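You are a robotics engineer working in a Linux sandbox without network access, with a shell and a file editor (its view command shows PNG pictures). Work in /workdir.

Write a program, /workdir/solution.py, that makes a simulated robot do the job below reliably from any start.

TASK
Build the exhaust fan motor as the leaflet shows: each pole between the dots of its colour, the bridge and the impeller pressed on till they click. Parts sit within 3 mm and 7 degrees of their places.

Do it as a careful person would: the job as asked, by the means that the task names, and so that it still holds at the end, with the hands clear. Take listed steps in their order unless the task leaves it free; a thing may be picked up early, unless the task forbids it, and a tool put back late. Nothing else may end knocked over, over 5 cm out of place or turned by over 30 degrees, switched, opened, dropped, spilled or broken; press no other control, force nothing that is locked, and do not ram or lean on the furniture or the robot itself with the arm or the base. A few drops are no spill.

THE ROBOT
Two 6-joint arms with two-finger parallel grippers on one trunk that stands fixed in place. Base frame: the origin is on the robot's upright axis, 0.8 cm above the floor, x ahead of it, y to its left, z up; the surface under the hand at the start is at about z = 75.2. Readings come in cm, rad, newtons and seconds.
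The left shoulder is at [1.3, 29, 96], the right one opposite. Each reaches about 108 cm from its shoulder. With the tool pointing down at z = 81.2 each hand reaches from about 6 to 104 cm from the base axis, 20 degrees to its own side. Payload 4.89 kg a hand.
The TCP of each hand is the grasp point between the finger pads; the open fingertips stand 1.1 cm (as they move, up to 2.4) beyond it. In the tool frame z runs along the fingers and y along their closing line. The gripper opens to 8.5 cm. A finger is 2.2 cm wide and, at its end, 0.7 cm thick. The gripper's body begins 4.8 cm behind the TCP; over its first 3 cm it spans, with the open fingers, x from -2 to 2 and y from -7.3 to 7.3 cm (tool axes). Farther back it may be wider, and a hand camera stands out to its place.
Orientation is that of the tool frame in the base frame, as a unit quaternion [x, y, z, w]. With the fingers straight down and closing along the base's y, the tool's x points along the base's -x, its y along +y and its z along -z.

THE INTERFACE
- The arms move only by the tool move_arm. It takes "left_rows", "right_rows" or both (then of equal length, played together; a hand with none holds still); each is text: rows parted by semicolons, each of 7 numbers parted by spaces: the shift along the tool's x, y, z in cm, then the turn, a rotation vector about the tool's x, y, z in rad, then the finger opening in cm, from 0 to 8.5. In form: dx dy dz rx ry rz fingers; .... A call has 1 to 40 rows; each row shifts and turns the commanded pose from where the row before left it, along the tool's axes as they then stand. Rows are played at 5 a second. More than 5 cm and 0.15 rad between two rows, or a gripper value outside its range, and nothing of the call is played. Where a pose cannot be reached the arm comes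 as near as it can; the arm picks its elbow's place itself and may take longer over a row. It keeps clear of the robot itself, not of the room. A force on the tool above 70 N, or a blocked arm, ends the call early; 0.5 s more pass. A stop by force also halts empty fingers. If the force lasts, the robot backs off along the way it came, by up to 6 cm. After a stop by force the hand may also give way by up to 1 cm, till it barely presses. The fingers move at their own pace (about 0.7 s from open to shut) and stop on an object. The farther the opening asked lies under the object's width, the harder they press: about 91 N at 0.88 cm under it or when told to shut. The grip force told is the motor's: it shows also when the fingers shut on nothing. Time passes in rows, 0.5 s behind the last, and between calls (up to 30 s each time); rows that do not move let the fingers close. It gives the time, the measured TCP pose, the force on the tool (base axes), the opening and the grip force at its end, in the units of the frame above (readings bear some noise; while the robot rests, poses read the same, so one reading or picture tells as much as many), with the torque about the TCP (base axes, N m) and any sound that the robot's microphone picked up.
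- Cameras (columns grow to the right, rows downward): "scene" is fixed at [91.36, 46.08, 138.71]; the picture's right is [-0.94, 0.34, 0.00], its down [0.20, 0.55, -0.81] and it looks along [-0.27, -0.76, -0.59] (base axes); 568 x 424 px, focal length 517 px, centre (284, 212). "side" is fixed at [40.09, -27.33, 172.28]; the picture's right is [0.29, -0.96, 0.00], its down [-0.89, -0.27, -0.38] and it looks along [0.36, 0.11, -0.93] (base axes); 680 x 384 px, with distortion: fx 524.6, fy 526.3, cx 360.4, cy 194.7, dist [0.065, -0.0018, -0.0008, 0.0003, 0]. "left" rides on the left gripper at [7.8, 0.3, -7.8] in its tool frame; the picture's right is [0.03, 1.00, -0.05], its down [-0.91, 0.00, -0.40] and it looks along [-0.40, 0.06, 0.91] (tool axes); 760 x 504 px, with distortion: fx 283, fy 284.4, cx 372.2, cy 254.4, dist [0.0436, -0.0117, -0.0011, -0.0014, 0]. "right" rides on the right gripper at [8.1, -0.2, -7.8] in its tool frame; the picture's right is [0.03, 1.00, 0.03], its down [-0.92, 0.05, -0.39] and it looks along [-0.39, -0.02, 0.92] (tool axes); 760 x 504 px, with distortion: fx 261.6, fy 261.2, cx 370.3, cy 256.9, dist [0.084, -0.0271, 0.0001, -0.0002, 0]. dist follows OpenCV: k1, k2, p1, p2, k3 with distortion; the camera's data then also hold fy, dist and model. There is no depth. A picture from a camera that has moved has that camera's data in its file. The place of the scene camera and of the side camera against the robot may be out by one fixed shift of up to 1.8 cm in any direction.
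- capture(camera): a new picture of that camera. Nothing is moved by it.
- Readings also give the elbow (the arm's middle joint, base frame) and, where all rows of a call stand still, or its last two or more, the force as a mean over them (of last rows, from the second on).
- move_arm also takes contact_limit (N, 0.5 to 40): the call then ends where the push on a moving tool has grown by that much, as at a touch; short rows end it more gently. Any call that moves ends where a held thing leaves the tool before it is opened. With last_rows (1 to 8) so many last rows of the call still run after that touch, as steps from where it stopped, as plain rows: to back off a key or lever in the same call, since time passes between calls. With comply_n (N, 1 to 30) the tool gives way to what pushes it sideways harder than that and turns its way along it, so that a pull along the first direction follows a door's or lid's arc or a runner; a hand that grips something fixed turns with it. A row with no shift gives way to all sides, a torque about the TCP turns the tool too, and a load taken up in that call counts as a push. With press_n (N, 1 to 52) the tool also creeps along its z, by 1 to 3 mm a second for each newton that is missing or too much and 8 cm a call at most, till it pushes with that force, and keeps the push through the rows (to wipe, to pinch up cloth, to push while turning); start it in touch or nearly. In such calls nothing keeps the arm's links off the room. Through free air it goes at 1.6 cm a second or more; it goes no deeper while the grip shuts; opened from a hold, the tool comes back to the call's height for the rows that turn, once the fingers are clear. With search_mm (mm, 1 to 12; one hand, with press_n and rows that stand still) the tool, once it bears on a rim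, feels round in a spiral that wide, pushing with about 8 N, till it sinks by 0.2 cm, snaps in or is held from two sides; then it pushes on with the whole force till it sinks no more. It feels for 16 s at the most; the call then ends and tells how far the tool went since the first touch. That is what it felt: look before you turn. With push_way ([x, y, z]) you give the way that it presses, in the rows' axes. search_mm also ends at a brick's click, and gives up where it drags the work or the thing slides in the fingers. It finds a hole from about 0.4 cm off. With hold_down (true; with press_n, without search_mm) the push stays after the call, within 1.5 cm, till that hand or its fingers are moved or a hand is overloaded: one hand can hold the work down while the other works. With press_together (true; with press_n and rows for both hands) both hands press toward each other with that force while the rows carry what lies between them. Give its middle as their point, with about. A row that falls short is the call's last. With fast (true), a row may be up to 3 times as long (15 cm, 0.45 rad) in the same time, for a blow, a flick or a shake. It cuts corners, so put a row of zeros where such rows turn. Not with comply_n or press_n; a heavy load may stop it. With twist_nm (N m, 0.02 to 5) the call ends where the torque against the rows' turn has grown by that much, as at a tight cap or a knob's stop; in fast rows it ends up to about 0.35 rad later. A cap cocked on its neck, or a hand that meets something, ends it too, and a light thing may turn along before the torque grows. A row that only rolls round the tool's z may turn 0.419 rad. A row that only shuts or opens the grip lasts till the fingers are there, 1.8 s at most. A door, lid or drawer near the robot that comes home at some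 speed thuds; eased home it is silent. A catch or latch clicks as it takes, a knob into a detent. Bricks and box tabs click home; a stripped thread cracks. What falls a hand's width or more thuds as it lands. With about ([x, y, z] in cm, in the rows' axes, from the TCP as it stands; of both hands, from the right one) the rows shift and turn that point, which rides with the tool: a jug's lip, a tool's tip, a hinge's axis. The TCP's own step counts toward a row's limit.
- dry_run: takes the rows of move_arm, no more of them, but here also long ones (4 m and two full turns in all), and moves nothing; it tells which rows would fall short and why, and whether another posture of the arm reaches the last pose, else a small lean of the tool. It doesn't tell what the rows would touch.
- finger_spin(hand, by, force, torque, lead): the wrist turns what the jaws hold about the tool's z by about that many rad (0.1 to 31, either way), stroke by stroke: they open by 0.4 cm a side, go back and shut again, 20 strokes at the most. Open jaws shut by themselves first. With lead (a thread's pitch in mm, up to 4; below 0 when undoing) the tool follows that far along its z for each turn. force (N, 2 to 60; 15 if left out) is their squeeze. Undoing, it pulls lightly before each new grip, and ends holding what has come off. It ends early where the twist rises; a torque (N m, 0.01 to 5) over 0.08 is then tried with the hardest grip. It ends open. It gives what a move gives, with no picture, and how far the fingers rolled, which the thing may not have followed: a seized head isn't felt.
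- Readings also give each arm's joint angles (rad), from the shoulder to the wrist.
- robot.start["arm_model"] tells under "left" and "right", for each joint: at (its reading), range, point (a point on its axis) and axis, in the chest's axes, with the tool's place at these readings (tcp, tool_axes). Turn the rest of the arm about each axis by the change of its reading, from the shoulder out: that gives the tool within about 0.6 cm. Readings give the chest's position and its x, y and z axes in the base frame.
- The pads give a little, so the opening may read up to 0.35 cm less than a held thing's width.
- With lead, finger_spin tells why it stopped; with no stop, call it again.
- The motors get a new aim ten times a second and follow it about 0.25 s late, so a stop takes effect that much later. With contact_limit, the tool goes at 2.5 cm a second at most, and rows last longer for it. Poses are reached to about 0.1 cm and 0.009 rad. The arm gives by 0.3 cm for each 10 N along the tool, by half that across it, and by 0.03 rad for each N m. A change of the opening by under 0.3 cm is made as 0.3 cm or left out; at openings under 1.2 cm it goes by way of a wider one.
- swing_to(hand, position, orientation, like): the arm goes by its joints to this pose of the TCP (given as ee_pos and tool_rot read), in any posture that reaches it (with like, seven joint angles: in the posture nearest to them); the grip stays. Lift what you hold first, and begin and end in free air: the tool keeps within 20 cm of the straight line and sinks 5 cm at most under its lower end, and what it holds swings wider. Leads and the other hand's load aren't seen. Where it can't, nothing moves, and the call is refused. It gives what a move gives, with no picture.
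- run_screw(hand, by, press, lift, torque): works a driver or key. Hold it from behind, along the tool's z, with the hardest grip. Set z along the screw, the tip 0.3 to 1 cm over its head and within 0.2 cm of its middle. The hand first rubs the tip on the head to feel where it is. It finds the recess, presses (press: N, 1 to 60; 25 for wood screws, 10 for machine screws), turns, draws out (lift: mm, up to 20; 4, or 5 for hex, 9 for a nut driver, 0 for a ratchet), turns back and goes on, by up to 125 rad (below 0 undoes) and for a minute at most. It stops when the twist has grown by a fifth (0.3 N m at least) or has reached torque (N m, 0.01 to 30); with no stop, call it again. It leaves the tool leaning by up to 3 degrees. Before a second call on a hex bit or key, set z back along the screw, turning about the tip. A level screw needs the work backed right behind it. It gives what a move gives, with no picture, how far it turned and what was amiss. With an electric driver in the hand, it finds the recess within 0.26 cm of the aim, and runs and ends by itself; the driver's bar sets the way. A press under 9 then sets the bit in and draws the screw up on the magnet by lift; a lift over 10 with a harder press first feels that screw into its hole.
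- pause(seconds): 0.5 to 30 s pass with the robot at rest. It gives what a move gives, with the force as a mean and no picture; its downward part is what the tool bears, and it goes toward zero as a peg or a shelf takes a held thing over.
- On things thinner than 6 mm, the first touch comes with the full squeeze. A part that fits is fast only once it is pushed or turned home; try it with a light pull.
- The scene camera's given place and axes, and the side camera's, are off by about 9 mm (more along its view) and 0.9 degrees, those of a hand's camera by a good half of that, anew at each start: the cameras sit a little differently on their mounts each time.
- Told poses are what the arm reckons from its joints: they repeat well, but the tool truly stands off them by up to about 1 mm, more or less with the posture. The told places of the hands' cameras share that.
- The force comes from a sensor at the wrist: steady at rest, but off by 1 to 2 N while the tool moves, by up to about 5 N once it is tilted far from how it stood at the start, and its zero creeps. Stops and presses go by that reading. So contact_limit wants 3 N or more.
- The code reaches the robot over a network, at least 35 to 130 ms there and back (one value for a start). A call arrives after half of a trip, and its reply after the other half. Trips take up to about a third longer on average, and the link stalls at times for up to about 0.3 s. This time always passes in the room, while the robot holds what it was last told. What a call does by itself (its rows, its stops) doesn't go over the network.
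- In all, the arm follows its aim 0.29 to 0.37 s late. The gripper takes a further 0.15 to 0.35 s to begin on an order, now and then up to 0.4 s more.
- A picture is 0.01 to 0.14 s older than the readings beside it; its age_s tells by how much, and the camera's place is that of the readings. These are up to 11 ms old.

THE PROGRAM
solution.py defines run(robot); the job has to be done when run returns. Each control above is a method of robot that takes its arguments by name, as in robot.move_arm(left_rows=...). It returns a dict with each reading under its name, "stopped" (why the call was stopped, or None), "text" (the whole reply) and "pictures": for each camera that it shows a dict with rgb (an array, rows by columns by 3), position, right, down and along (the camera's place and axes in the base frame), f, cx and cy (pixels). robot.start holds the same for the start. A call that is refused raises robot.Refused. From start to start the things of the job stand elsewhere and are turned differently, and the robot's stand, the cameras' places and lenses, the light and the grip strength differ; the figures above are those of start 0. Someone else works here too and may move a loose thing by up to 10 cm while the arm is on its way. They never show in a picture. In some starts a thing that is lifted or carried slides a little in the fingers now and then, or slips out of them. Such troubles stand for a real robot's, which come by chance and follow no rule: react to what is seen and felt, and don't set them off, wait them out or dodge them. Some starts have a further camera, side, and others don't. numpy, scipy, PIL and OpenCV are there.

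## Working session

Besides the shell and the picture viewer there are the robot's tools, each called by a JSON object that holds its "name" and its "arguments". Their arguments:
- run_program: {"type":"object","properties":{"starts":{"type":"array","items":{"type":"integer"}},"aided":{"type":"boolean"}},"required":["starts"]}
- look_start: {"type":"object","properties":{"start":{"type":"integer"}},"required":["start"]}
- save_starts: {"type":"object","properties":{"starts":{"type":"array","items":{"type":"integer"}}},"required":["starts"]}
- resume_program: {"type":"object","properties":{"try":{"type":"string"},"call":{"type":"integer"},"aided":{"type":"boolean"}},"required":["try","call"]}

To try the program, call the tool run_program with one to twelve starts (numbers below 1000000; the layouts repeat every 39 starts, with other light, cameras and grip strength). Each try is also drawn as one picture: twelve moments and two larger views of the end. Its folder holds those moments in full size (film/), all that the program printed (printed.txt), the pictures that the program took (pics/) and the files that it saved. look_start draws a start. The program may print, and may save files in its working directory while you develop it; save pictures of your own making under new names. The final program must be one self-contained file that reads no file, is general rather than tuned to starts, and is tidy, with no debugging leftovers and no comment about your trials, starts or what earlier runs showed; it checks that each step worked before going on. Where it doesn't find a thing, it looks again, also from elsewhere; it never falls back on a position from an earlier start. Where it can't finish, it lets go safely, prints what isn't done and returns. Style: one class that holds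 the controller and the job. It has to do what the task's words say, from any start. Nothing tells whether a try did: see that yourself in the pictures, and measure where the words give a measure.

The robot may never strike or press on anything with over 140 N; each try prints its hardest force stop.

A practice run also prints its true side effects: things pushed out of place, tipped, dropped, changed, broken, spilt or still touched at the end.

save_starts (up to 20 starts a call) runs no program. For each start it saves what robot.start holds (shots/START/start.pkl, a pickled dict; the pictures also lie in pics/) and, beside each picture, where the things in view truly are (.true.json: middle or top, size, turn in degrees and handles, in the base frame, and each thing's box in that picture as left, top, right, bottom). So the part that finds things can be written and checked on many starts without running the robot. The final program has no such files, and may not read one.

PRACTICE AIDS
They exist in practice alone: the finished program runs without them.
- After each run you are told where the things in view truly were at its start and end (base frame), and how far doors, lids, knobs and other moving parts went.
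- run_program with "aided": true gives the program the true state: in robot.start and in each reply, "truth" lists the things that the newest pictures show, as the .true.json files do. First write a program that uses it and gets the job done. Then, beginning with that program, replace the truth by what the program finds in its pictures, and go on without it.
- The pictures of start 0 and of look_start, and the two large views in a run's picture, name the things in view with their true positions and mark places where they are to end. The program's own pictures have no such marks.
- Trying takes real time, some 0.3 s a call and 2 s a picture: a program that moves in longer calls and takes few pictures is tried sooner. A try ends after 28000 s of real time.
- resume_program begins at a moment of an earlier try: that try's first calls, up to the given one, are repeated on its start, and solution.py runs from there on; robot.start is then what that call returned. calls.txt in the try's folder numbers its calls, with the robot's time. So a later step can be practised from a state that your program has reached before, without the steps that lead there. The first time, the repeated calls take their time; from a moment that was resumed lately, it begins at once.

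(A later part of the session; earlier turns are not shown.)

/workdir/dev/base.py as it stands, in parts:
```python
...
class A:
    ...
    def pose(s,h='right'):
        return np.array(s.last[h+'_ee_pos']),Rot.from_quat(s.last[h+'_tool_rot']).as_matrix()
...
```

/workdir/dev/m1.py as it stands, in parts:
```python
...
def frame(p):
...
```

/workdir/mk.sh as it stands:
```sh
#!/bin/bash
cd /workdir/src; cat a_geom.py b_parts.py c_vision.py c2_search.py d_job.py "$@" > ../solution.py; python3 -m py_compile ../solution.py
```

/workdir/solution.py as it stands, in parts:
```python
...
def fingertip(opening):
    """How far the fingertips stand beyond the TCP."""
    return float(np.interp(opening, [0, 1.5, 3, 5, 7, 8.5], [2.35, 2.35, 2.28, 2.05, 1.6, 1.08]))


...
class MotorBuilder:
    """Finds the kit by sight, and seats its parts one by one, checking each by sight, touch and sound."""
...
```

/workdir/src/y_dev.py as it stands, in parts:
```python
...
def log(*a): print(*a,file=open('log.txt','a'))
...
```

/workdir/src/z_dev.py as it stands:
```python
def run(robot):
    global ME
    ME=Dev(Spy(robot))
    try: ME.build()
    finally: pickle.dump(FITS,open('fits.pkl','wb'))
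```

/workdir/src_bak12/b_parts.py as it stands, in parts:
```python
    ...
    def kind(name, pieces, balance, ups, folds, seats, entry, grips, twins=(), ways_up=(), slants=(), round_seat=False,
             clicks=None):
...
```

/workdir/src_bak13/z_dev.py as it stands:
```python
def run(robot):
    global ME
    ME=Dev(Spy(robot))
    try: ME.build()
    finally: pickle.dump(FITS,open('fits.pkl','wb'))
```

{"name": "run_program", "arguments": {"starts": [482930,3120,3161,3202,3243,3284,3325,3366,3407,3448,3490,3534], "aided": false}}

```text
start 482930: the program ran to its end; ended at 769 s after 338 calls; force stops 0; side effects: none; picture: runs/030_start482930/film.png
truly, at the start (base frame, cm): red wound pole middle [72.8, -20.8, 78.6], turned -66.0 degrees; fibre separator middle [86.0, -10.2, 79.1], turned 165.0 degrees; blue wound pole middle [64.5, -22.7, 78.6], turned -130.0 degrees; fibre separator middle [84.1, -13.3, 79.1], turned 170.0 degrees; red wound pole middle [73.2, -13.6, 78.6], turned 71.0 degrees; fibre separator middle [85.3, -17.9, 79.1], turned 170.0 degrees; blue wound pole middle [67.4, -11.8, 78.6], turned -116.0 degrees; fibre separator middle [85.4, -21.1, 79.1], turned 160.0 degrees; cage rotor middle [57.4, -39.3, 80.6], turned 105.0 degrees; bearing bridge middle [85.0, -36.4, 78.2], turned -93.0 degrees; green impeller middle [77.0, -52.2, 78.1], turned 177.0 degrees; right pause button middle [67.3, -2.7, 76.6], slid to -0.0 (shut 0.0, open 0.4); right emergency stop head middle [70.4, 0.1, 78.0], turned to -0.0 degrees (shut 0.0, open 45.0); right emergency stop middle [70.4, 0.1, 77.6], slid to -0.0 (shut 0.0, open 0.5); right start button middle [68.0, 3.0, 76.6], slid to -0.0 (shut 0.0, open 0.4); small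 green screwdriver middle [67.7, 12.8, 82.1], turned -9.0 degrees
truly, at the end (base frame, cm): red wound pole middle [74.1, -36.9, 79.8], turned -48.0 degrees; fibre separator middle [71.4, -29.0, 80.3], turned -93.0 degrees; blue wound pole middle [74.4, -30.9, 79.8], turned 42.0 degrees; fibre separator middle [71.0, -38.5, 80.3], turned 87.0 degrees; red wound pole middle [68.4, -30.6, 79.8], turned 133.0 degrees; fibre separator middle [76.0, -33.9, 80.3], turned 178.0 degrees; blue wound pole middle [68.0, -36.6, 79.8], turned -138.0 degrees; fibre separator middle [66.5, -33.5, 80.3], turned -3.0 degrees; cage rotor middle [71.2, -33.7, 82.1], turned 98.0 degrees; bearing bridge middle [71.2, -33.7, 84.1], turned -93.0 degrees; green impeller middle [71.2, -33.9, 86.8], turned -93.0 degrees; motor frame middle [71.2, -33.7, 80.4], turned -93.0 degrees; exhaust fan board middle [74.5, -33.9, 76.8], turned -93.0 degrees; right pause button middle [67.3, -2.7, 76.6], slid to -0.0 (shut 0.0, open 0.4); right emergency stop head middle [70.4, 0.1, 78.0], turned to -0.0 degrees (shut 0.0, open 45.0); right emergency stop middle [70.4, 0.1, 77.6], slid to -0.0 (shut 0.0, open 0.5)
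truly, parts that move: right pause button slides from 0 (shut) to 4 (open) mm: -0 at the start, -0 to -0 on the way, -0 at the end; right emergency stop head turns from 0 (shut) to 45 (open) degrees: -0 at the start, -0 to -0 on the way, -0 at the end; right emergency stop slides from 0 (shut) to 5 (open) mm: -0 at the start, -0 to -0 on the way, -0 at the end; right start button slides from 0 (shut) to 4 (open) mm: -0 at the start, -0 to -0 on the way, -0 at the end
Setback: the separator slipped out of the fingers.
Setback: the separator slipped out of the fingers.
Setback: the separator is no longer where it was.
Setback: the bridge slipped out of the fingers.
The motor is built.

start 3120: the program ran to its end; ended at 1246 s after 592 calls; force stops 0; side effects: none; picture: runs/030_start3120/film.png
truly, at the start (base frame, cm): red wound pole middle [75.9, -1.5, 78.1], turned 144.0 degrees; fibre separator middle [87.6, 3.3, 78.6], turned -177.0 degrees; blue wound pole middle [70.1, -7.0, 78.1], turned 46.0 degrees; fibre separator middle [86.7, -1.6, 78.6], turned -176.0 degrees; red wound pole middle [78.1, -7.1, 78.1], turned -122.0 degrees; fibre separator middle [84.9, -5.5, 78.6], turned -165.0 degrees; blue wound pole middle [67.3, -1.2, 78.1], turned 143.0 degrees; fibre separator middle [84.9, -11.4, 78.6], turned 171.0 degrees; cage rotor middle [65.5, -38.8, 80.1], turned 86.0 degrees; bearing bridge middle [89.7, -23.5, 77.7], turned -85.0 degrees; green impeller middle [83.8, -40.1, 77.6], turned -175.0 degrees; right emergency stop head middle [70.6, 10.8, 77.6], turned to -0.0 degrees (shut 0.0, open 45.0); right emergency stop middle [70.6, 10.8, 77.1], slid to -0.0 (shut 0.0, open 0.5); right pause button middle [67.9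, 7.6, 76.2], slid to -0.0 (shut 0.0, open 0.4); right start button middle [67.8, 13.4, 76.2], slid to -0.0 (shut 0.0, open 0.4); rusty wound stator middle [76.4, 15.0, 81.2], turned -154.0 degrees
truly, at the end (base frame, cm): red wound pole middle [72.5, -19.9, 79.3], turned 140.0 degrees; fibre separator middle [71.0, -22.9, 79.8], turned -175.0 degrees; blue wound pole middle [73.2, -25.7, 79.3], turned -130.0 degrees; fibre separator middle [76.2, -27.3, 79.8], turned 95.0 degrees; red wound pole middle [79.0, -25.3, 79.3], turned -40.0 degrees; fibre separator middle [75.4, -17.8, 79.8], turned -85.0 degrees; blue wound pole middle [78.6, -19.4, 79.3], turned 49.0 degrees; fibre separator middle [80.5, -22.2, 79.8], turned -175.0 degrees; cage rotor middle [75.8, -22.5, 81.6], turned 58.0 degrees; bearing bridge middle [75.8, -22.6, 83.6], turned 95.0 degrees; green impeller middle [76.0, -22.5, 86.4], turned -10.0 degrees; motor frame middle [75.8, -22.6, 79.9], turned -85.0 degrees; small green screwdriver middle [65.0, 25.0, 81.4], turned -37.0 degrees; exhaust fan board middle [79.0, -22.3, 76.3], turned -85.0 degrees; wound stator middle [73.3, 45.3, 89.3], turned 136.0 degrees; right pause button middle [67.9, 7.6, 76.2], slid to -0.0 (shut 0.0, open 0.4)
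truly, parts that move: right emergency stop head turns from 0 (shut) to 45 (open) degrees: -0 at the start, -0 to -0 on the way, -0 at the end; right emergency stop slides from 0 (shut) to 5 (open) mm: -0 at the start, -0 to -0 on the way, -0 at the end; right pause button slides from 0 (shut) to 4 (open) mm: -0 at the start, -0 to -0 on the way, -0 at the end; right start button slides from 0 (shut) to 4 (open) mm: -0 at the start, -0 to -0 on the way, -0 at the end; tester power switch turns from -14 (shut) to 14 (open) degrees: -14 at the start, -14 to -14 on the way, -14 at the end
Setback: the impeller was not felt on its seat.
Setback: the impeller was not felt on its seat.
Setback: the impeller was not felt on its seat.
Setback: the impeller was not felt on its seat.
Setback: the impeller was not felt on its seat.
Setback: the impeller was not felt on its seat.
Setback: the impeller was not felt on its seat.
Setback: the impeller was not felt on its seat.
Setback: the impeller was not felt on its seat.
Setback: the impeller was not felt on its seat.
Setback: the impeller was not felt on its seat.
Setback: the impeller was not felt on its seat.
Setback: the impeller was not felt on its seat.
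Setback: the impeller was not felt on its seat.
Setback: the impeller was not felt on its seat.
Stopped: a step could not be finished.
Not done: 1 x impeller not in place.

start 3161: the program ran to its end; ended at 500 s after 228 calls; force stops 0; side effects: none; picture: runs/030_start3161/film.png
truly, at the start (base frame, cm): red wound pole middle [84.0, -19.0, 78.6], turned 41.0 degrees; fibre separator middle [93.3, -10.4, 79.1], turned -166.0 degrees; blue wound pole middle [85.6, -9.9, 78.6], turned -99.0 degrees; fibre separator middle [93.6, -13.1, 79.1], turned -177.0 degrees; red wound pole middle [76.4, -13.1, 78.6], turned -30.0 degrees; fibre separator middle [91.5, -15.9, 79.1], turned 177.0 degrees; blue wound pole middle [75.0, -17.7, 78.6], turned 47.0 degrees; fibre separator middle [94.2, -21.1, 79.1], turned -176.0 degrees; cage rotor middle [72.8, -48.9, 80.6], turned 130.0 degrees; bearing bridge middle [97.6, -31.7, 78.2], turned -83.0 degrees; green impeller middle [92.4, -48.3, 78.1], turned -173.0 degrees; small green screwdriver middle [71.3, 18.4, 76.5], turned 102.0 degrees; right start button middle [74.7, 4.4, 76.8], slid to -0.0 (shut 0.0, open 0.4); right emergency stop head middle [77.5, 1.9, 78.1], turned to -0.0 degrees (shut 0.0, open 45.0); right pause button middle [75.0, -1.4, 76.8], slid to -0.0 (shut 0.0, open 0.4); right emergency stop middle [77.5, 1.9, 77.7], slid to -0.0 (shut 0.0, open 0.5)
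truly, at the end (base frame, cm): red wound pole middle [80.6, -28.7, 79.8], turned 142.0 degrees; fibre separator middle [88.6, -30.8, 80.3], turned -173.0 degrees; blue wound pole middle [81.3, -34.6, 79.8], turned -129.0 degrees; fibre separator middle [79.2, -31.9, 80.3], turned -173.0 degrees; red wound pole middle [87.2, -33.9, 79.8], turned -38.0 degrees; fibre separator middle [84.4, -36.0, 80.3], turned 96.0 degrees; blue wound pole middle [86.5, -28.1, 79.8], turned 52.0 degrees; fibre separator middle [83.3, -26.6, 80.3], turned 97.0 degrees; cage rotor middle [83.9, -31.3, 82.1], turned -165.0 degrees; bearing bridge middle [83.9, -31.3, 84.1], turned -83.0 degrees; green impeller middle [83.9, -31.5, 86.7], turned -84.0 degrees; motor frame middle [83.9, -31.3, 80.4], turned -83.0 degrees; exhaust fan board middle [87.1, -31.0, 76.9], turned -83.0 degrees; right pause button middle [75.0, -1.4, 76.8], slid to -0.0 (shut 0.0, open 0.4); right emergency stop head middle [77.5, 1.9, 78.1], turned to -0.0 degrees (shut 0.0, open 45.0); right emergency stop middle [77.5, 1.9, 77.7], slid to -0.0 (shut 0.0, open 0.5)
truly, parts that move: right start button slides from 0 (shut) to 4 (open) mm: -0 at the start, -0 to -0 on the way, -0 at the end; right emergency stop head turns from 0 (shut) to 45 (open) degrees: -0 at the start, -0 to -0 on the way, -0 at the end; right pause button slides from 0 (shut) to 4 (open) mm: -0 at the start, -0 to -0 on the way, -0 at the end; right emergency stop slides from 0 (shut) to 5 (open) mm: -0 at the start, -0 to -0 on the way, -0 at the end
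The motor is built.

start 3202: the program ran to its end; ended at 856 s after 378 calls; force stops 0; side effects: none; picture: runs/030_start3202/film.png
truly, at the start (base frame, cm): red wound pole middle [62.3, -23.2, 78.7], turned -62.0 degrees; fibre separator middle [79.9, -11.4, 79.2], turned -174.0 degrees; blue wound pole middle [74.3, -12.9, 78.7], turned 90.0 degrees; fibre separator middle [80.3, -15.1, 79.2], turned -174.0 degrees; red wound pole middle [73.5, -19.2, 78.7], turned 100.0 degrees; fibre separator middle [79.7, -17.2, 79.2], turned -158.0 degrees; blue wound pole middle [60.4, -15.7, 78.7], turned -105.0 degrees; fibre separator middle [81.1, -22.4, 79.2], turned -174.0 degrees; cage rotor middle [56.3, -42.6, 80.7], turned -149.0 degrees; bearing bridge middle [84.0, -35.9, 78.3], turned -84.0 degrees; green impeller middle [78.6, -52.7, 78.2], turned -174.0 degrees; wound stator middle [65.7, 32.5, 89.8], turned 138.0 degrees; left emergency stop head middle [58.5, 51.1, 78.1], turned to -0.0 degrees (shut 0.0, open 45.0); left start button middle [56.3, 47.8, 76.7], slid to -0.0 (shut 0.0, open 0.4); left emergency stop middle [58.5, 51.1, 77.7], slid to -0.0 (shut 0.0, open 0.5); left pause button middle [55.6, 53.6, 76.7], slid to -0.0 (shut 0.0, open 0.4)
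truly, at the end (base frame, cm): red wound pole middle [73.3, -38.0, 79.9], turned -39.0 degrees; fibre separator middle [70.5, -40.2, 80.4], turned 96.0 degrees; blue wound pole middle [72.7, -32.1, 79.9], turned 51.0 degrees; fibre separator middle [74.8, -34.9, 80.4], turned -174.0 degrees; red wound pole middle [66.7, -32.8, 79.9], turned 141.0 degrees; fibre separator middle [65.2, -35.9, 80.4], turned -174.0 degrees; blue wound pole middle [67.4, -38.6, 79.9], turned -128.0 degrees; fibre separator middle [69.4, -30.6, 80.4], turned 96.0 degrees; cage rotor middle [70.0, -35.4, 82.2], turned -175.0 degrees; bearing bridge middle [70.0, -35.4, 84.2], turned -84.0 degrees; green impeller middle [70.0, -35.6, 86.9], turned -84.0 degrees; motor frame middle [70.0, -35.4, 80.5], turned -84.0 degrees; exhaust fan board middle [73.2, -35.0, 76.9], turned -84.0 degrees; right pause button middle [61.3, -5.4, 76.7], slid to -0.0 (shut 0.0, open 0.4); right emergency stop head middle [63.9, -2.1, 78.1], turned to -0.0 degrees (shut 0.0, open 45.0); right emergency stop middle [63.9, -2.1, 77.7], slid to -0.0 (shut 0.0, open 0.5)
truly, parts that move: left emergency stop head turns from 0 (shut) to 45 (open) degrees: -0 at the start, -0 to -0 on the way, -0 at the end; left start button slides from 0 (shut) to 4 (open) mm: -0 at the start, -0 to -0 on the way, -0 at the end; left emergency stop slides from 0 (shut) to 5 (open) mm: -0 at the start, -0 to -0 on the way, -0 at the end; left pause button slides from 0 (shut) to 4 (open) mm: -0 at the start, -0 to -0 on the way, -0 at the end; right pause button slides from 0 (shut) to 4 (open) mm: -0 at the start, -0 to -0 on the way, -0 at the end; right emergency stop head turns from 0 (shut) to 45 (open) degrees: -0 at the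 start, -0 to -0 on the way, -0 at the end; right emergency stop slides from 0 (shut) to 5 (open) mm: -0 at the start, -0 to -0 on the way, -0 at the end; right start button slides from 0 (shut) to 4 (open) mm: -0 at the start, -0 to -0 on the way, -0 at the end
Setback: the separator does not sit right.
Setback: the separator is no longer where it was.
Setback: the separator slipped out of the fingers.
Setback: no further separator was found.
Setback: no further separator was found.
Setback: the separator slipped out of the fingers.
The motor is built.

start 3243: the program ran to its end; ended at 502 s after 230 calls; force stops 0; side effects: none; picture: runs/030_start3243/film.png
truly, at the start (base frame, cm): red wound pole middle [59.6, -25.4, 78.3], turned 169.0 degrees; fibre separator middle [75.5, -21.4, 78.7], turned -180.0 degrees; blue wound pole middle [65.9, -26.2, 78.3], turned 83.0 degrees; fibre separator middle [76.6, -25.0, 78.7], turned 173.0 degrees; red wound pole middle [58.9, -31.4, 78.3], turned -45.0 degrees; fibre separator middle [75.0, -28.0, 78.7], turned 174.0 degrees; blue wound pole middle [66.6, -31.6, 78.3], turned -171.0 degrees; fibre separator middle [76.8, -33.4, 78.7], turned -178.0 degrees; cage rotor middle [51.4, -61.3, 80.1], turned 90.0 degrees; bearing bridge middle [78.4, -45.9, 77.9], turned -88.0 degrees; green impeller middle [72.3, -60.8, 77.8], turned -178.0 degrees; right emergency stop head middle [62.0, -10.7, 78.0], turned to -0.0 degrees (shut 0.0, open 45.0); right emergency stop middle [62.0, -10.7, 77.5], slid to -0.0 (shut 0.0, open 0.5); small green screwdriver middle [52.8, 3.3, 81.7], turned -113.0 degrees; right start button middle [59.4, -8.0, 76.6], slid to -0.0 (shut 0.0, open 0.4); rusty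 wound stator middle [68.1, -6.8, 81.6], turned -157.0 degrees
truly, at the end (base frame, cm): red wound pole middle [62.9, -41.8, 79.4], turned 135.0 degrees; fibre separator middle [65.9, -48.8, 79.8], turned 92.0 degrees; blue wound pole middle [68.4, -41.5, 79.4], turned 47.0 degrees; fibre separator middle [70.1, -44.3, 79.8], turned -178.0 degrees; red wound pole middle [68.5, -47.1, 79.4], turned -44.0 degrees; fibre separator middle [61.3, -44.5, 79.8], turned -178.0 degrees; blue wound pole middle [63.0, -47.1, 79.4], turned -133.0 degrees; fibre separator middle [65.6, -40.0, 79.8], turned 92.0 degrees; cage rotor middle [65.8, -44.4, 81.5], turned 155.0 degrees; bearing bridge middle [65.7, -44.4, 83.3], turned -88.0 degrees; green impeller middle [65.8, -44.5, 85.7], turned -88.0 degrees; motor frame middle [65.7, -44.4, 79.9], turned -88.0 degrees; small green screwdriver middle [52.8, 3.3, 81.7], turned -113.0 degrees; exhaust fan board middle [68.7, -44.3, 76.6], turned -88.0 degrees; wound stator middle [66.6, 23.6, 89.7], turned 133.0 degrees; right pause button middle [59.2, -13.8, 76.6], slid to -0.0 (shut 0.0, open 0.4)
truly, parts that move: right emergency stop head turns from 0 (shut) to 45 (open) degrees: -0 at the start, -0 to -0 on the way, -0 at the end; right emergency stop slides from 0 (shut) to 5 (open) mm: -0 at the start, -0 to -0 on the way, -0 at the end; right start button slides from 0 (shut) to 4 (open) mm: -0 at the start, -0 to -0 on the way, -0 at the end; right pause button slides from 0 (shut) to 4 (open) mm: -0 at the start, -0 to -0 on the way, -0 at the end
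The motor is built.

start 3284: the program ran to its end; ended at 620 s after 270 calls; force stops 0; side effects: none; picture: runs/030_start3284/film.png
truly, at the start (base frame, cm): red wound pole middle [59.5, -24.8, 78.0], turned 125.0 degrees; fibre separator middle [75.7, -23.6, 78.5], turned 1.0 degrees; blue wound pole middle [57.9, -30.9, 78.0], turned 145.0 degrees; fibre separator middle [72.9, -29.2, 78.5], turned 161.0 degrees; red wound pole middle [65.0, -25.9, 78.0], turned 93.0 degrees; fibre separator middle [77.2, -32.2, 78.5], turned 166.0 degrees; blue wound pole middle [64.1, -34.3, 78.0], turned 8.0 degrees; fibre separator middle [74.5, -38.6, 78.5], turned -170.0 degrees; cage rotor middle [48.1, -59.0, 80.0], turned -17.0 degrees; bearing bridge middle [76.4, -50.6, 77.6], turned -92.0 degrees; green impeller middle [68.5, -66.6, 77.5], turned 178.0 degrees; small green screwdriver middle [53.4, 2.5, 81.4], turned -112.0 degrees; right start button middle [59.0, -11.3, 76.0], slid to -0.0 (shut 0.0, open 0.4); right emergency stop head middle [61.4, -14.2, 77.4], turned to -0.0 degrees (shut 0.0, open 45.0); right emergency stop middle [61.4, -14.2, 77.0], slid to -0.0 (shut 0.0, open 0.5); right pause button middle [58.3, -17.1, 76.0], slid to -0.0 (shut 0.0, open 0.4)
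truly, at the end (base frame, cm): red wound pole middle [65.5, -51.1, 79.2], turned -47.0 degrees; fibre separator middle [62.1, -52.9, 79.7], turned -92.0 degrees; blue wound pole middle [59.4, -50.9, 79.2], turned -138.0 degrees; fibre separator middle [67.4, -48.2, 79.7], turned 178.0 degrees; red wound pole middle [59.6, -44.9, 79.2], turned 133.0 degrees; fibre separator middle [62.7, -43.2, 79.7], turned 88.0 degrees; blue wound pole middle [65.7, -45.2, 79.2], turned 43.0 degrees; fibre separator middle [57.7, -47.8, 79.7], turned 178.0 degrees; cage rotor middle [62.5, -48.0, 81.5], turned -78.0 degrees; bearing bridge middle [62.5, -48.0, 83.6], turned -92.0 degrees; green impeller middle [62.5, -48.2, 86.2], turned -92.0 degrees; motor frame middle [62.5, -48.0, 79.8], turned -92.0 degrees; exhaust fan board middle [65.8, -48.1, 76.2], turned -92.0 degrees; small green screwdriver middle [53.4, 2.5, 81.4], turned -112.0 degrees; right pause button middle [58.3, -17.1, 76.0], slid to -0.0 (shut 0.0, open 0.4); right emergency stop head middle [61.4, -14.2, 77.4], turned to -0.0 degrees (shut 0.0, open 45.0)
truly, parts that move: right start button slides from 0 (shut) to 4 (open) mm: -0 at the start, -0 to -0 on the way, -0 at the end; right emergency stop head turns from 0 (shut) to 45 (open) degrees: -0 at the start, -0 to -0 on the way, -0 at the end; right emergency stop slides from 0 (shut) to 5 (open) mm: -0 at the start, -0 to -0 on the way, -0 at the end; right pause button slides from 0 (shut) to 4 (open) mm: -0 at the start, -0 to -0 on the way, -0 at the end
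Setback: the blue pole slipped out of the fingers.
Setback: the red pole slipped out of the fingers.
The motor is built.

start 3325: the program ran to its end; ended at 524 s after 229 calls; force stops 0; side effects: none; picture: runs/030_start3325/film.png
truly, at the start (base frame, cm): red wound pole middle [67.6, -14.5, 79.7], turned 35.0 degrees; fibre separator middle [84.9, -5.0, 80.2], turned -164.0 degrees; blue wound pole middle [76.2, -8.8, 79.7], turned 133.0 degrees; fibre separator middle [86.4, -8.4, 80.2], turned -162.0 degrees; red wound pole middle [74.8, -17.0, 79.7], turned 18.0 degrees; fibre separator middle [84.6, -12.2, 80.2], turned -178.0 degrees; blue wound pole middle [67.9, -9.7, 79.7], turned 96.0 degrees; fibre separator middle [85.5, -17.2, 80.2], turned -177.0 degrees; cage rotor middle [59.9, -41.0, 81.7], turned 56.0 degrees; bearing bridge middle [87.6, -30.9, 79.3], turned -87.0 degrees; green impeller middle [81.2, -47.3, 79.2], turned -177.0 degrees; right pause button middle [66.8, 1.0, 77.8], slid to -0.0 (shut 0.0, open 0.4); right emergency stop head middle [69.6, 4.1, 79.1], turned to -0.0 degrees (shut 0.0, open 45.0); right emergency stop middle [69.6, 4.1, 78.7], slid to -0.0 (shut 0.0, open 0.5); right start button middle [66.9, 6.8, 77.8], slid to -0.0 (shut 0.0, open 0.4); rusty wound stator middle [75.6, 8.1, 82.8], turned -156.0 degrees
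truly, at the end (base frame, cm): red wound pole middle [70.5, -26.6, 80.9], turned 138.0 degrees; fibre separator middle [73.9, -34.3, 81.4], turned 93.0 degrees; blue wound pole middle [76.5, -26.3, 80.9], turned 48.0 degrees; fibre separator middle [78.5, -29.2, 81.4], turned -177.0 degrees; red wound pole middle [76.8, -32.3, 80.9], turned -42.0 degrees; fibre separator middle [68.9, -29.8, 81.4], turned -177.0 degrees; blue wound pole middle [70.8, -32.6, 80.9], turned -132.0 degrees; fibre separator middle [73.4, -24.7, 81.4], turned -88.0 degrees; cage rotor middle [73.6, -29.5, 83.2], turned 35.0 degrees; bearing bridge middle [73.6, -29.5, 85.2], turned -87.0 degrees; green impeller middle [73.6, -29.7, 87.9], turned -87.0 degrees; motor frame middle [73.6, -29.5, 81.5], turned -87.0 degrees; exhaust fan board middle [76.9, -29.3, 77.9], turned -87.0 degrees; right pause button middle [66.8, 1.0, 77.8], slid to -0.0 (shut 0.0, open 0.4); right emergency stop head middle [69.6, 4.1, 79.1], turned to -0.0 degrees (shut 0.0, open 45.0); right emergency stop middle [69.6, 4.1, 78.7], slid to -0.0 (shut 0.0, open 0.5)
truly, parts that move: right pause button slides from 0 (shut) to 4 (open) mm: -0 at the start, -0 to -0 on the way, -0 at the end; right emergency stop head turns from 0 (shut) to 45 (open) degrees: -0 at the start, -0 to -0 on the way, -0 at the end; right emergency stop slides from 0 (shut) to 5 (open) mm: -0 at the start, -0 to -0 on the way, -0 at the end; right start button slides from 0 (shut) to 4 (open) mm: -0 at the start, -0 to -0 on the way, -0 at the end
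The motor is built.

start 3366: the program ran to its end; ended at 543 s after 231 calls; force stops 0; side effects: none; picture: runs/030_start3366/film.png
truly, at the start (base frame, cm): red wound pole middle [83.7, -21.3, 79.2], turned 164.0 degrees; fibre separator middle [94.2, -10.1, 79.6], turned -169.0 degrees; blue wound pole middle [74.7, -19.6, 79.2], turned 161.0 degrees; fibre separator middle [93.4, -14.8, 79.6], turned -178.0 degrees; red wound pole middle [83.1, -10.3, 79.2], turned 47.0 degrees; fibre separator middle [93.1, -16.5, 79.6], turned -176.0 degrees; blue wound pole middle [74.4, -11.9, 79.2], turned -72.0 degrees; fibre separator middle [93.7, -21.7, 79.6], turned -178.0 degrees; cage rotor middle [73.2, -47.3, 81.1], turned 32.0 degrees; bearing bridge middle [95.5, -34.6, 78.8], turned -88.0 degrees; green impeller middle [89.2, -50.2, 78.7], turned -178.0 degrees; small green screwdriver middle [74.1, 16.4, 77.1], turned 81.0 degrees; right start button middle [75.9, 3.2, 77.4], slid to -0.0 (shut 0.0, open 0.4); right emergency stop head middle [78.5, 0.5, 78.8], turned to -0.0 degrees (shut 0.0, open 45.0); right pause button middle [75.6, -2.6, 77.4], slid to -0.0 (shut 0.0, open 0.4); right emergency stop middle [78.5, 0.5, 78.3], slid to -0.0 (shut 0.0, open 0.5)
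truly, at the end (base frame, cm): red wound pole middle [85.3, -35.9, 80.3], turned -43.0 degrees; fibre separator middle [82.2, -28.6, 80.8], turned 92.0 degrees; blue wound pole middle [85.0, -30.2, 80.3], turned 47.0 degrees; fibre separator middle [77.8, -33.4, 80.8], turned -178.0 degrees; red wound pole middle [79.5, -30.5, 80.3], turned 137.0 degrees; fibre separator middle [86.9, -33.0, 80.8], turned 2.0 degrees; blue wound pole middle [79.6, -36.1, 80.3], turned -133.0 degrees; fibre separator middle [82.3, -37.8, 80.8], turned 92.0 degrees; cage rotor middle [82.3, -33.2, 82.5], turned 68.0 degrees; bearing bridge middle [82.3, -33.2, 84.4], turned -88.0 degrees; green impeller middle [82.3, -33.3, 86.9], turned -89.0 degrees; motor frame middle [82.3, -33.2, 80.9], turned -88.0 degrees; exhaust fan board middle [85.4, -33.1, 77.5], turned -88.0 degrees; right pause button middle [75.6, -2.6, 77.4], slid to -0.0 (shut 0.0, open 0.4); right emergency stop head middle [78.5, 0.5, 78.8], turned to -0.0 degrees (shut 0.0, open 45.0); right emergency stop middle [78.5, 0.5, 78.3], slid to -0.0 (shut 0.0, open 0.5)
truly, parts that move: right start button slides from 0 (shut) to 4 (open) mm: -0 at the start, -0 to -0 on the way, -0 at the end; right emergency stop head turns from 0 (shut) to 45 (open) degrees: -0 at the start, -0 to -0 on the way, -0 at the end; right pause button slides from 0 (shut) to 4 (open) mm: -0 at the start, -0 to -0 on the way, -0 at the end; right emergency stop slides from 0 (shut) to 5 (open) mm: -0 at the start, -0 to -0 on the way, -0 at the end
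The motor is built.

start 3407: the program ran to its end; ended at 556 s after 228 calls; force stops 0; side effects: none; picture: runs/030_start3407/film.png
truly, at the start (base frame, cm): red wound pole middle [76.1, -27.5, 78.1], turned 49.0 degrees; fibre separator middle [85.6, -22.6, 78.5], turned -170.0 degrees; blue wound pole middle [67.6, -27.3, 78.1], turned 167.0 degrees; fibre separator middle [86.9, -25.7, 78.5], turned 179.0 degrees; red wound pole middle [75.6, -20.4, 78.1], turned 91.0 degrees; fibre separator middle [86.2, -28.0, 78.5], turned 175.0 degrees; blue wound pole middle [67.3, -22.6, 78.1], turned 166.0 degrees; fibre separator middle [84.9, -33.3, 78.5], turned 169.0 degrees; cage rotor middle [58.0, -53.0, 80.0], turned 83.0 degrees; bearing bridge middle [86.1, -44.4, 77.7], turned -95.0 degrees; green impeller middle [78.0, -58.9, 77.6], turned 175.0 degrees; right pause button middle [70.5, -10.2, 76.3], slid to -0.0 (shut 0.0, open 0.4); motor frame middle [73.3, -41.3, 79.8], turned -95.0 degrees; right start button middle [71.4, -4.5, 76.3], slid to -0.0 (shut 0.0, open 0.4); small green screwdriver middle [69.8, 8.6, 81.4], turned -7.0 degrees; right emergency stop head middle [73.7, -7.5, 77.7], turned to -0.0 degrees (shut 0.0, open 45.0)
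truly, at the end (base frame, cm): red wound pole middle [75.9, -44.4, 79.2], turned -51.0 degrees; fibre separator middle [72.9, -45.9, 79.7], turned 85.0 degrees; blue wound pole middle [70.3, -43.9, 79.2], turned -140.0 degrees; fibre separator middle [77.7, -41.8, 79.7], turned 175.0 degrees; red wound pole middle [70.7, -38.3, 79.2], turned 128.0 degrees; fibre separator middle [68.8, -41.0, 79.7], turned 175.0 degrees; blue wound pole middle [76.4, -38.8, 79.2], turned 41.0 degrees; fibre separator middle [73.7, -36.9, 79.7], turned 85.0 degrees; cage rotor middle [73.3, -41.4, 81.3], turned 41.0 degrees; bearing bridge middle [73.3, -41.3, 83.3], turned -95.0 degrees; green impeller middle [73.3, -41.5, 85.7], turned -94.0 degrees; motor frame middle [73.3, -41.3, 79.8], turned -95.0 degrees; exhaust fan board middle [76.4, -41.6, 76.4], turned -95.0 degrees; right pause button middle [70.5, -10.2, 76.3], slid to -0.0 (shut 0.0, open 0.4); right emergency stop head middle [73.7, -7.5, 77.7], turned to -0.0 degrees (shut 0.0, open 45.0); right emergency stop middle [73.7, -7.5, 77.2], slid to -0.0 (shut 0.0, open 0.5)
truly, parts that move: right pause button slides from 0 (shut) to 4 (open) mm: -0 at the start, -0 to -0 on the way, -0 at the end; right start button slides from 0 (shut) to 4 (open) mm: -0 at the start, -0 to -0 on the way, -0 at the end; right emergency stop head turns from 0 (shut) to 45 (open) degrees: -0 at the start, -0 to -0 on the way, -0 at the end; right emergency stop slides from 0 (shut) to 5 (open) mm: -0 at the start, -0 to -0 on the way, -0 at the end
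The motor is built.

start 3448: the program ran to its end; ended at 577 s after 230 calls; force stops 0; side effects: none; picture: runs/030_start3448/film.png
truly, at the start (base frame, cm): red wound pole middle [65.2, -14.4, 79.2], turned 87.0 degrees; fibre separator middle [84.4, -15.5, 79.7], turned 175.0 degrees; blue wound pole middle [66.7, -19.9, 79.2], turned 114.0 degrees; fibre separator middle [84.3, -17.5, 79.7], turned -175.0 degrees; red wound pole middle [72.1, -16.3, 79.2], turned -128.0 degrees; fibre separator middle [83.7, -24.0, 79.7], turned 159.0 degrees; blue wound pole middle [73.5, -21.7, 79.2], turned -8.0 degrees; fibre separator middle [82.2, -28.1, 79.7], turned -179.0 degrees; cage rotor middle [53.7, -50.7, 81.2], turned 125.0 degrees; bearing bridge middle [83.5, -40.0, 78.8], turned -95.0 degrees; green impeller middle [75.0, -55.2, 78.7], turned 175.0 degrees; motor frame middle [70.1, -36.7, 81.0], turned -95.0 degrees; right pause button middle [67.5, -5.6, 77.3], slid to -0.0 (shut 0.0, open 0.4); right start button middle [68.5, 0.1, 77.3], slid to -0.0 (shut 0.0, open 0.4); exhaust fan board middle [73.3, -37.0, 77.4], turned -95.0 degrees; right emergency stop head middle [70.7, -2.9, 78.7], turned to -0.0 degrees (shut 0.0, open 45.0)
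truly, at the end (base frame, cm): red wound pole middle [67.5, -33.4, 80.4], turned 131.0 degrees; fibre separator middle [65.4, -36.3, 80.9], turned 175.0 degrees; blue wound pole middle [73.3, -34.0, 80.4], turned 40.0 degrees; fibre separator middle [74.9, -37.2, 80.9], turned -5.0 degrees; red wound pole middle [72.7, -40.0, 80.4], turned -50.0 degrees; fibre separator middle [70.5, -32.0, 80.9], turned -95.0 degrees; blue wound pole middle [66.9, -39.4, 80.4], turned -140.0 degrees; fibre separator middle [69.7, -41.5, 80.9], turned 85.0 degrees; cage rotor middle [70.1, -36.7, 82.7], turned -159.0 degrees; bearing bridge middle [70.1, -36.7, 84.7], turned -95.0 degrees; green impeller middle [70.1, -36.9, 87.3], turned -95.0 degrees; motor frame middle [70.1, -36.7, 81.0], turned -95.0 degrees; exhaust fan board middle [73.3, -37.0, 77.4], turned -95.0 degrees; right pause button middle [67.5, -5.6, 77.3], slid to -0.0 (shut 0.0, open 0.4); right emergency stop head middle [70.7, -2.9, 78.7], turned to -0.0 degrees (shut 0.0, open 45.0); right emergency stop middle [70.7, -2.9, 78.3], slid to -0.0 (shut 0.0, open 0.5)
truly, parts that move: right pause button slides from 0 (shut) to 4 (open) mm: -0 at the start, -0 to -0 on the way, -0 at the end; right start button slides from 0 (shut) to 4 (open) mm: -0 at the start, -0 to -0 on the way, -0 at the end; right emergency stop head turns from 0 (shut) to 45 (open) degrees: -0 at the start, -0 to -0 on the way, -0 at the end; right emergency stop slides from 0 (shut) to 5 (open) mm: -0 at the start, -0 to -0 on the way, -0 at the end
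The motor is built.

start 3490: the program ran to its end; ended at 562 s after 253 calls; force stops 0; side effects: none; picture: runs/030_start3490/film.png
truly, at the start (base frame, cm): red wound pole middle [74.5, -24.1, 78.4], turned -104.0 degrees; fibre separator middle [91.3, -14.8, 78.9], turned -175.0 degrees; blue wound pole middle [82.4, -25.7, 78.4], turned -143.0 degrees; fibre separator middle [92.3, -20.1, 78.9], turned -170.0 degrees; red wound pole middle [79.7, -17.3, 78.4], turned -63.0 degrees; fibre separator middle [92.7, -23.5, 78.9], turned -158.0 degrees; blue wound pole middle [73.4, -16.2, 78.4], turned 79.0 degrees; fibre separator middle [92.4, -27.4, 78.9], turned 173.0 degrees; cage rotor middle [65.9, -49.5, 80.4], turned -115.0 degrees; bearing bridge middle [94.7, -39.3, 78.0], turned -85.0 degrees; green impeller middle [88.8, -56.0, 77.9], turned -175.0 degrees; small green screwdriver middle [67.3, 5.6, 81.9], turned -30.0 degrees; right start button middle [72.9, -2.4, 76.4], slid to -0.0 (shut 0.0, open 0.4); right emergency stop head middle [75.6, -4.9, 77.8], turned to -0.0 degrees (shut 0.0, open 45.0); right emergency stop middle [75.6, -4.9, 77.4], slid to -0.0 (shut 0.0, open 0.5); right pause button middle [72.9, -8.2, 76.4], slid to -0.0 (shut 0.0, open 0.4)
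truly, at the end (base frame, cm): red wound pole middle [84.0, -41.1, 79.6], turned -40.0 degrees; fibre separator middle [80.3, -33.7, 80.1], turned 95.0 degrees; blue wound pole middle [77.9, -41.6, 79.6], turned -130.0 degrees; fibre separator middle [81.1, -43.1, 80.1], turned 95.0 degrees; red wound pole middle [77.5, -35.6, 79.6], turned 140.0 degrees; fibre separator middle [75.9, -38.7, 80.1], turned -175.0 degrees; blue wound pole middle [83.5, -35.2, 79.6], turned 49.0 degrees; fibre separator middle [85.5, -38.1, 80.1], turned -175.0 degrees; cage rotor middle [80.7, -38.4, 81.9], turned -171.0 degrees; bearing bridge middle [80.7, -38.4, 83.9], turned -86.0 degrees; green impeller middle [80.7, -38.6, 86.5], turned -85.0 degrees; motor frame middle [80.7, -38.4, 80.2], turned -85.0 degrees; exhaust fan board middle [84.0, -38.1, 76.6], turned -85.0 degrees; right pause button middle [72.9, -8.2, 76.4], slid to -0.0 (shut 0.0, open 0.4); right emergency stop head middle [75.6, -4.9, 77.8], turned to -0.0 degrees (shut 0.0, open 45.0); right emergency stop middle [75.6, -4.9, 77.4], slid to -0.0 (shut 0.0, open 0.5)
truly, parts that move: right start button slides from 0 (shut) to 4 (open) mm: -0 at the start, -0 to -0 on the way, -0 at the end; right emergency stop head turns from 0 (shut) to 45 (open) degrees: -0 at the start, -0 to -0 on the way, -0 at the end; right emergency stop slides from 0 (shut) to 5 (open) mm: -0 at the start, -0 to -0 on the way, -0 at the end; right pause button slides from 0 (shut) to 4 (open) mm: -0 at the start, -0 to -0 on the way, -0 at the end
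Setback: the separator slipped out of the fingers.
The motor is built.

start 3534: the program ran to its end; ended at 534 s after 241 calls; force stops 0; side effects: none; picture: runs/030_start3534/film.png
truly, at the start (base frame, cm): red wound pole middle [58.3, -13.5, 78.8], turned 140.0 degrees; fibre separator middle [77.8, -9.8, 79.3], turned -165.0 degrees; blue wound pole middle [61.5, -19.4, 78.8], turned 79.0 degrees; fibre separator middle [79.4, -12.9, 79.3], turned -163.0 degrees; red wound pole middle [68.9, -12.7, 78.8], turned 150.0 degrees; fibre separator middle [75.9, -17.0, 79.3], turned -177.0 degrees; blue wound pole middle [66.2, -17.7, 78.8], turned 52.0 degrees; fibre separator middle [77.3, -20.7, 79.3], turned -174.0 degrees; cage rotor middle [64.1, -49.5, 81.8], turned -175.0 degrees; bearing bridge middle [81.0, -34.6, 78.5], turned -85.0 degrees; green impeller middle [75.4, -50.8, 78.4], turned -175.0 degrees; right emergency stop head middle [62.0, -0.4, 78.4], turned to -0.0 degrees (shut 0.0, open 45.0); right emergency stop middle [62.0, -0.4, 78.0], slid to -0.0 (shut 0.0, open 0.5); right pause button middle [59.3, -3.7, 77.0], slid to -0.0 (shut 0.0, open 0.4); right start button middle [59.3, 2.1, 77.0], slid to -0.0 (shut 0.0, open 0.4); small green screwdriver middle [54.6, 10.1, 82.6], turned 167.0 degrees
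truly, at the end (base frame, cm): red wound pole middle [64.4, -31.3, 80.0], turned 138.0 degrees; fibre separator middle [72.2, -33.4, 80.5], turned -175.0 degrees; blue wound pole middle [70.2, -30.7, 80.0], turned 51.0 degrees; fibre separator middle [67.1, -29.3, 80.5], turned 95.0 degrees; red wound pole middle [70.6, -36.5, 80.0], turned -40.0 degrees; fibre separator middle [62.9, -34.3, 80.5], turned -175.0 degrees; blue wound pole middle [65.0, -36.9, 80.0], turned -130.0 degrees; fibre separator middle [68.0, -38.4, 80.5], turned 95.0 degrees; cage rotor middle [67.5, -33.8, 82.2], turned 124.0 degrees; bearing bridge middle [67.5, -33.8, 84.2], turned -85.0 degrees; green impeller middle [67.6, -34.0, 86.7], turned -86.0 degrees; motor frame middle [67.5, -33.8, 80.6], turned -85.0 degrees; exhaust fan board middle [70.6, -33.6, 77.1], turned -85.0 degrees; small green screwdriver middle [54.6, 10.1, 82.6], turned 167.0 degrees; right pause button middle [59.3, -3.7, 77.0], slid to -0.0 (shut 0.0, open 0.4); wound stator middle [64.6, 34.1, 90.1], turned 136.0 degrees
truly, parts that move: right emergency stop head turns from 0 (shut) to 45 (open) degrees: -0 at the start, -0 to -0 on the way, -0 at the end; right emergency stop slides from 0 (shut) to 5 (open) mm: -0 at the start, -0 to -0 on the way, -0 at the end; right pause button slides from 0 (shut) to 4 (open) mm: -0 at the start, -0 to -0 on the way, -0 at the end; right start button slides from 0 (shut) to 4 (open) mm: -0 at the start, -0 to -0 on the way, -0 at the end
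Setback: the blue pole is no longer where it was.
The motor is built.
```

View /workdir/runs/030_start3120/film.png

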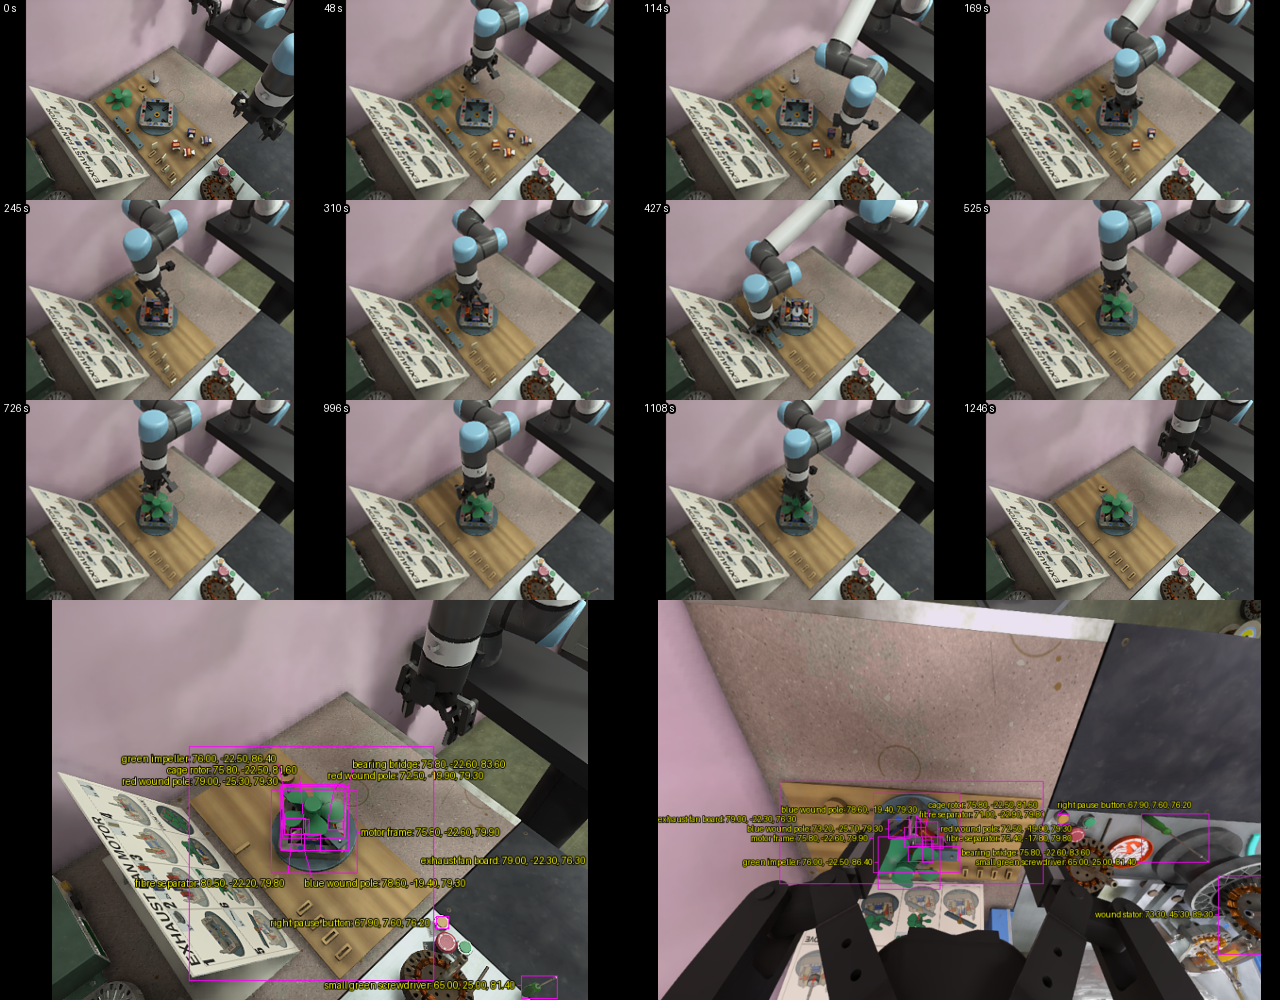

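```bash
cd /workdir && cp solution.py solution_run030.py && cat > src/z_ph.py <<'EOF'
_ph=MotorBuilder.press_home
def ph(s,part):
    spot=part.pose[:3,3]+s.frame[:3,:3]@part.kind.clicks*s.scale
    log(f'== press_home #{s.n} {part.kind.name} expect tool z {spot[2]+fingertip(0):.2f} part over seat {(part.pose-s.frame@part.kind.seats[0])[2,3]:.2f} frame z {s.frame[2,3]:.2f} scale {s.scale:.3f}')
    if s.setbacks>1: raise SystemExit
    return _ph(s,part)
MotorBuilder.press_home=ph
EOF
./mk.sh y_dev.py z_ph.py z_dev.py; for d in runs/025_start{19,109,138} runs/022_start{15,16}; do echo $d; grep -A1 "^  seated" $d/log.txt | tail -5 | cut -c1-150; done
```

```text
runs/025_start19
  seated 0 0.01 0.01 0.16 / 0.1 0.2 0.0
  #196 t420.9 {'contact_limit': 5.0} at [80.52, -35.6, 86.23] off 0.00 F [0.3, -0.9, 0.3] g 0.0 60.2 ["stopped in row 19 (right hand): CONTACT"]
--
  seated 0 0.05 0.01 0.19 / -0.2 -0.3 -144.5
  #223 t481.6 {'contact_limit': 5.0} at [80.76, -38.57, 90.63] off 0.00 F [0.0, 0.2, 0.6] g 0.0 61.6 ["stopped in row 19 (right hand): CONTACT"]
runs/025_start109
  seated 0 0.05 -0.03 0.07 / -0.2 0.1 -0.0
  #219 t564.3 {'contact_limit': 5.0} at [63.3, -33.39, 86.44] off 0.00 F [0.3, -0.6, 1.7] g 0.0 58.7 ["stopped in row 19 (right hand): CONTACT"]
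--
  seated 0 0.06 0.04 0.16 / -0.2 -0.2 -144.0
  #261 t659.8 {'contact_limit': 5.0} at [63.4, -36.29, 90.85] off 0.00 F [0.1, 0.1, 2.1] g 0.0 58.8 ["stopped in row 18 (right hand): CONTACT"]
runs/025_start138
  seated 0 0.01 0.01 0.01 / -0.0 -0.2 0.0
   fit follow_frame frame [195] d -0.02 0.02 0.00 / 0.0 0.0 -0.0 share 0.90
--
  seated 0 -0.03 0.07 0.08 / 0.2 -0.1 -143.3
  #216 t542.4 {'contact_limit': 5.0} at [70.0, -36.6, 90.02] off 0.00 F [0.8, -0.3, 1.6] g 0.0 67.7 ["stopped in row 19 (right hand): CONTACT"]
runs/022_start15
  seated 0 -0.01 -0.03 0.00 / -0.1 0.2 -179.9
   fit follow_frame frame [219] d 0.01 0.02 0.00 / -0.0 0.0 -0.0 share 0.92
--
  seated 0 -0.04 0.04 0.10 / -0.1 -0.0 -143.9
  #240 t510.9 {'contact_limit': 5.0} at [75.3, -27.76, 90.26] off 0.00 F [0.0, -0.6, 1.3] g 0.0 37.8 ["stopped in row 18 (right hand): CONTACT"]
runs/022_start16
  seated 0 0.03 -0.03 0.06 / -0.7 -0.4 -180.0
  #196 t482.9 {'contact_limit': 5.0} at [70.34, -33.94, 87.04] off 0.00 F [0.3, 0.6, 2.2] g 0.0 48.9 ["stopped in row 19 (right hand): CONTACT"]
--
  seated 0 0.03 -0.03 0.04 / -0.1 -0.1 -144.2
   fit follow_frame frame [221] d -0.00 0.03 0.01 / 0.0 0.0 0.0 share 0.95
```

{"name": "run_program", "arguments": {"starts": [3120], "aided": true}}

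```text
start 3120: the program ran to its end; ended at 883 s after 433 calls; force stops 0; side effects: none; picture: runs/031_start3120/film.png
truly, at the start (base frame, cm): red wound pole middle [75.9, -1.5, 78.1], turned 144.0 degrees; fibre separator middle [87.6, 3.3, 78.6], turned -177.0 degrees; blue wound pole middle [70.1, -7.0, 78.1], turned 46.0 degrees; fibre separator middle [86.7, -1.6, 78.6], turned -176.0 degrees; red wound pole middle [78.1, -7.1, 78.1], turned -122.0 degrees; fibre separator middle [84.9, -5.5, 78.6], turned -165.0 degrees; blue wound pole middle [67.3, -1.2, 78.1], turned 143.0 degrees; fibre separator middle [84.9, -11.4, 78.6], turned 171.0 degrees; cage rotor middle [65.5, -38.8, 80.1], turned 86.0 degrees; bearing bridge middle [89.7, -23.5, 77.7], turned -85.0 degrees; green impeller middle [83.8, -40.1, 77.6], turned -175.0 degrees; right emergency stop head middle [70.6, 10.8, 77.6], turned to -0.0 degrees (shut 0.0, open 45.0); right emergency stop middle [70.6, 10.8, 77.1], slid to -0.0 (shut 0.0, open 0.5); right pause button middle [67.9, 7.6, 76.2], slid to -0.0 (shut 0.0, open 0.4); right start button middle [67.8, 13.4, 76.2], slid to -0.0 (shut 0.0, open 0.4); rusty wound stator middle [76.4, 15.0, 81.2], turned -154.0 degrees
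truly, at the end (base frame, cm): red wound pole middle [72.5, -19.8, 79.3], turned 140.0 degrees; fibre separator middle [70.9, -22.9, 79.8], turned -176.0 degrees; blue wound pole middle [73.0, -25.7, 79.3], turned -130.0 degrees; fibre separator middle [76.1, -27.2, 79.8], turned 94.0 degrees; red wound pole middle [79.0, -25.2, 79.3], turned -41.0 degrees; fibre separator middle [75.3, -17.8, 79.8], turned -85.0 degrees; blue wound pole middle [78.5, -19.3, 79.3], turned 50.0 degrees; fibre separator middle [80.5, -22.1, 79.8], turned -175.0 degrees; cage rotor middle [75.7, -22.5, 81.6], turned 30.0 degrees; bearing bridge middle [75.7, -22.5, 83.7], turned 95.0 degrees; green impeller middle [83.8, -40.1, 77.6], turned -175.0 degrees; motor frame middle [75.7, -22.5, 79.9], turned -85.0 degrees; small green screwdriver middle [65.0, 25.0, 81.4], turned -37.0 degrees; exhaust fan board middle [79.0, -22.3, 76.3], turned -85.0 degrees; wound stator middle [73.3, 45.3, 89.3], turned 136.0 degrees; right pause button middle [67.9, 7.6, 76.2], slid to -0.0 (shut 0.0, open 0.4)
truly, parts that move: right emergency stop head turns from 0 (shut) to 45 (open) degrees: -0 at the start, -0 to -0 on the way, -0 at the end; right emergency stop slides from 0 (shut) to 5 (open) mm: -0 at the start, -0 to -0 on the way, -0 at the end; right pause button slides from 0 (shut) to 4 (open) mm: -0 at the start, -0 to -0 on the way, -0 at the end; right start button slides from 0 (shut) to 4 (open) mm: -0 at the start, -0 to -0 on the way, -0 at the end; tester power switch turns from -14 (shut) to 14 (open) degrees: -14 at the start, -14 to -14 on the way, -14 at the end
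Setback: the blue pole is no longer where it was.
Setback: the bridge was not felt on its seat.
Setback: the bridge is caught on something.
Setback: the bridge is caught on something.
Setback: the bridge is caught on something.
Setback: the bridge is caught on something.
Setback: the bridge is caught on something.
Setback: the bridge is caught on something.
Setback: the bridge is caught on something.
Setback: the bridge is caught on something.
Setback: the bridge is caught on something.
Setback: the bridge is caught on something.
Setback: the bridge is caught on something.
Setback: the bridge is caught on something.
Setback: the bridge is caught on something.
Setback: the bridge is caught on something.
Stopped: a step could not be finished.
Not done: 1 x bridge not in place; 1 x impeller not in place.
```

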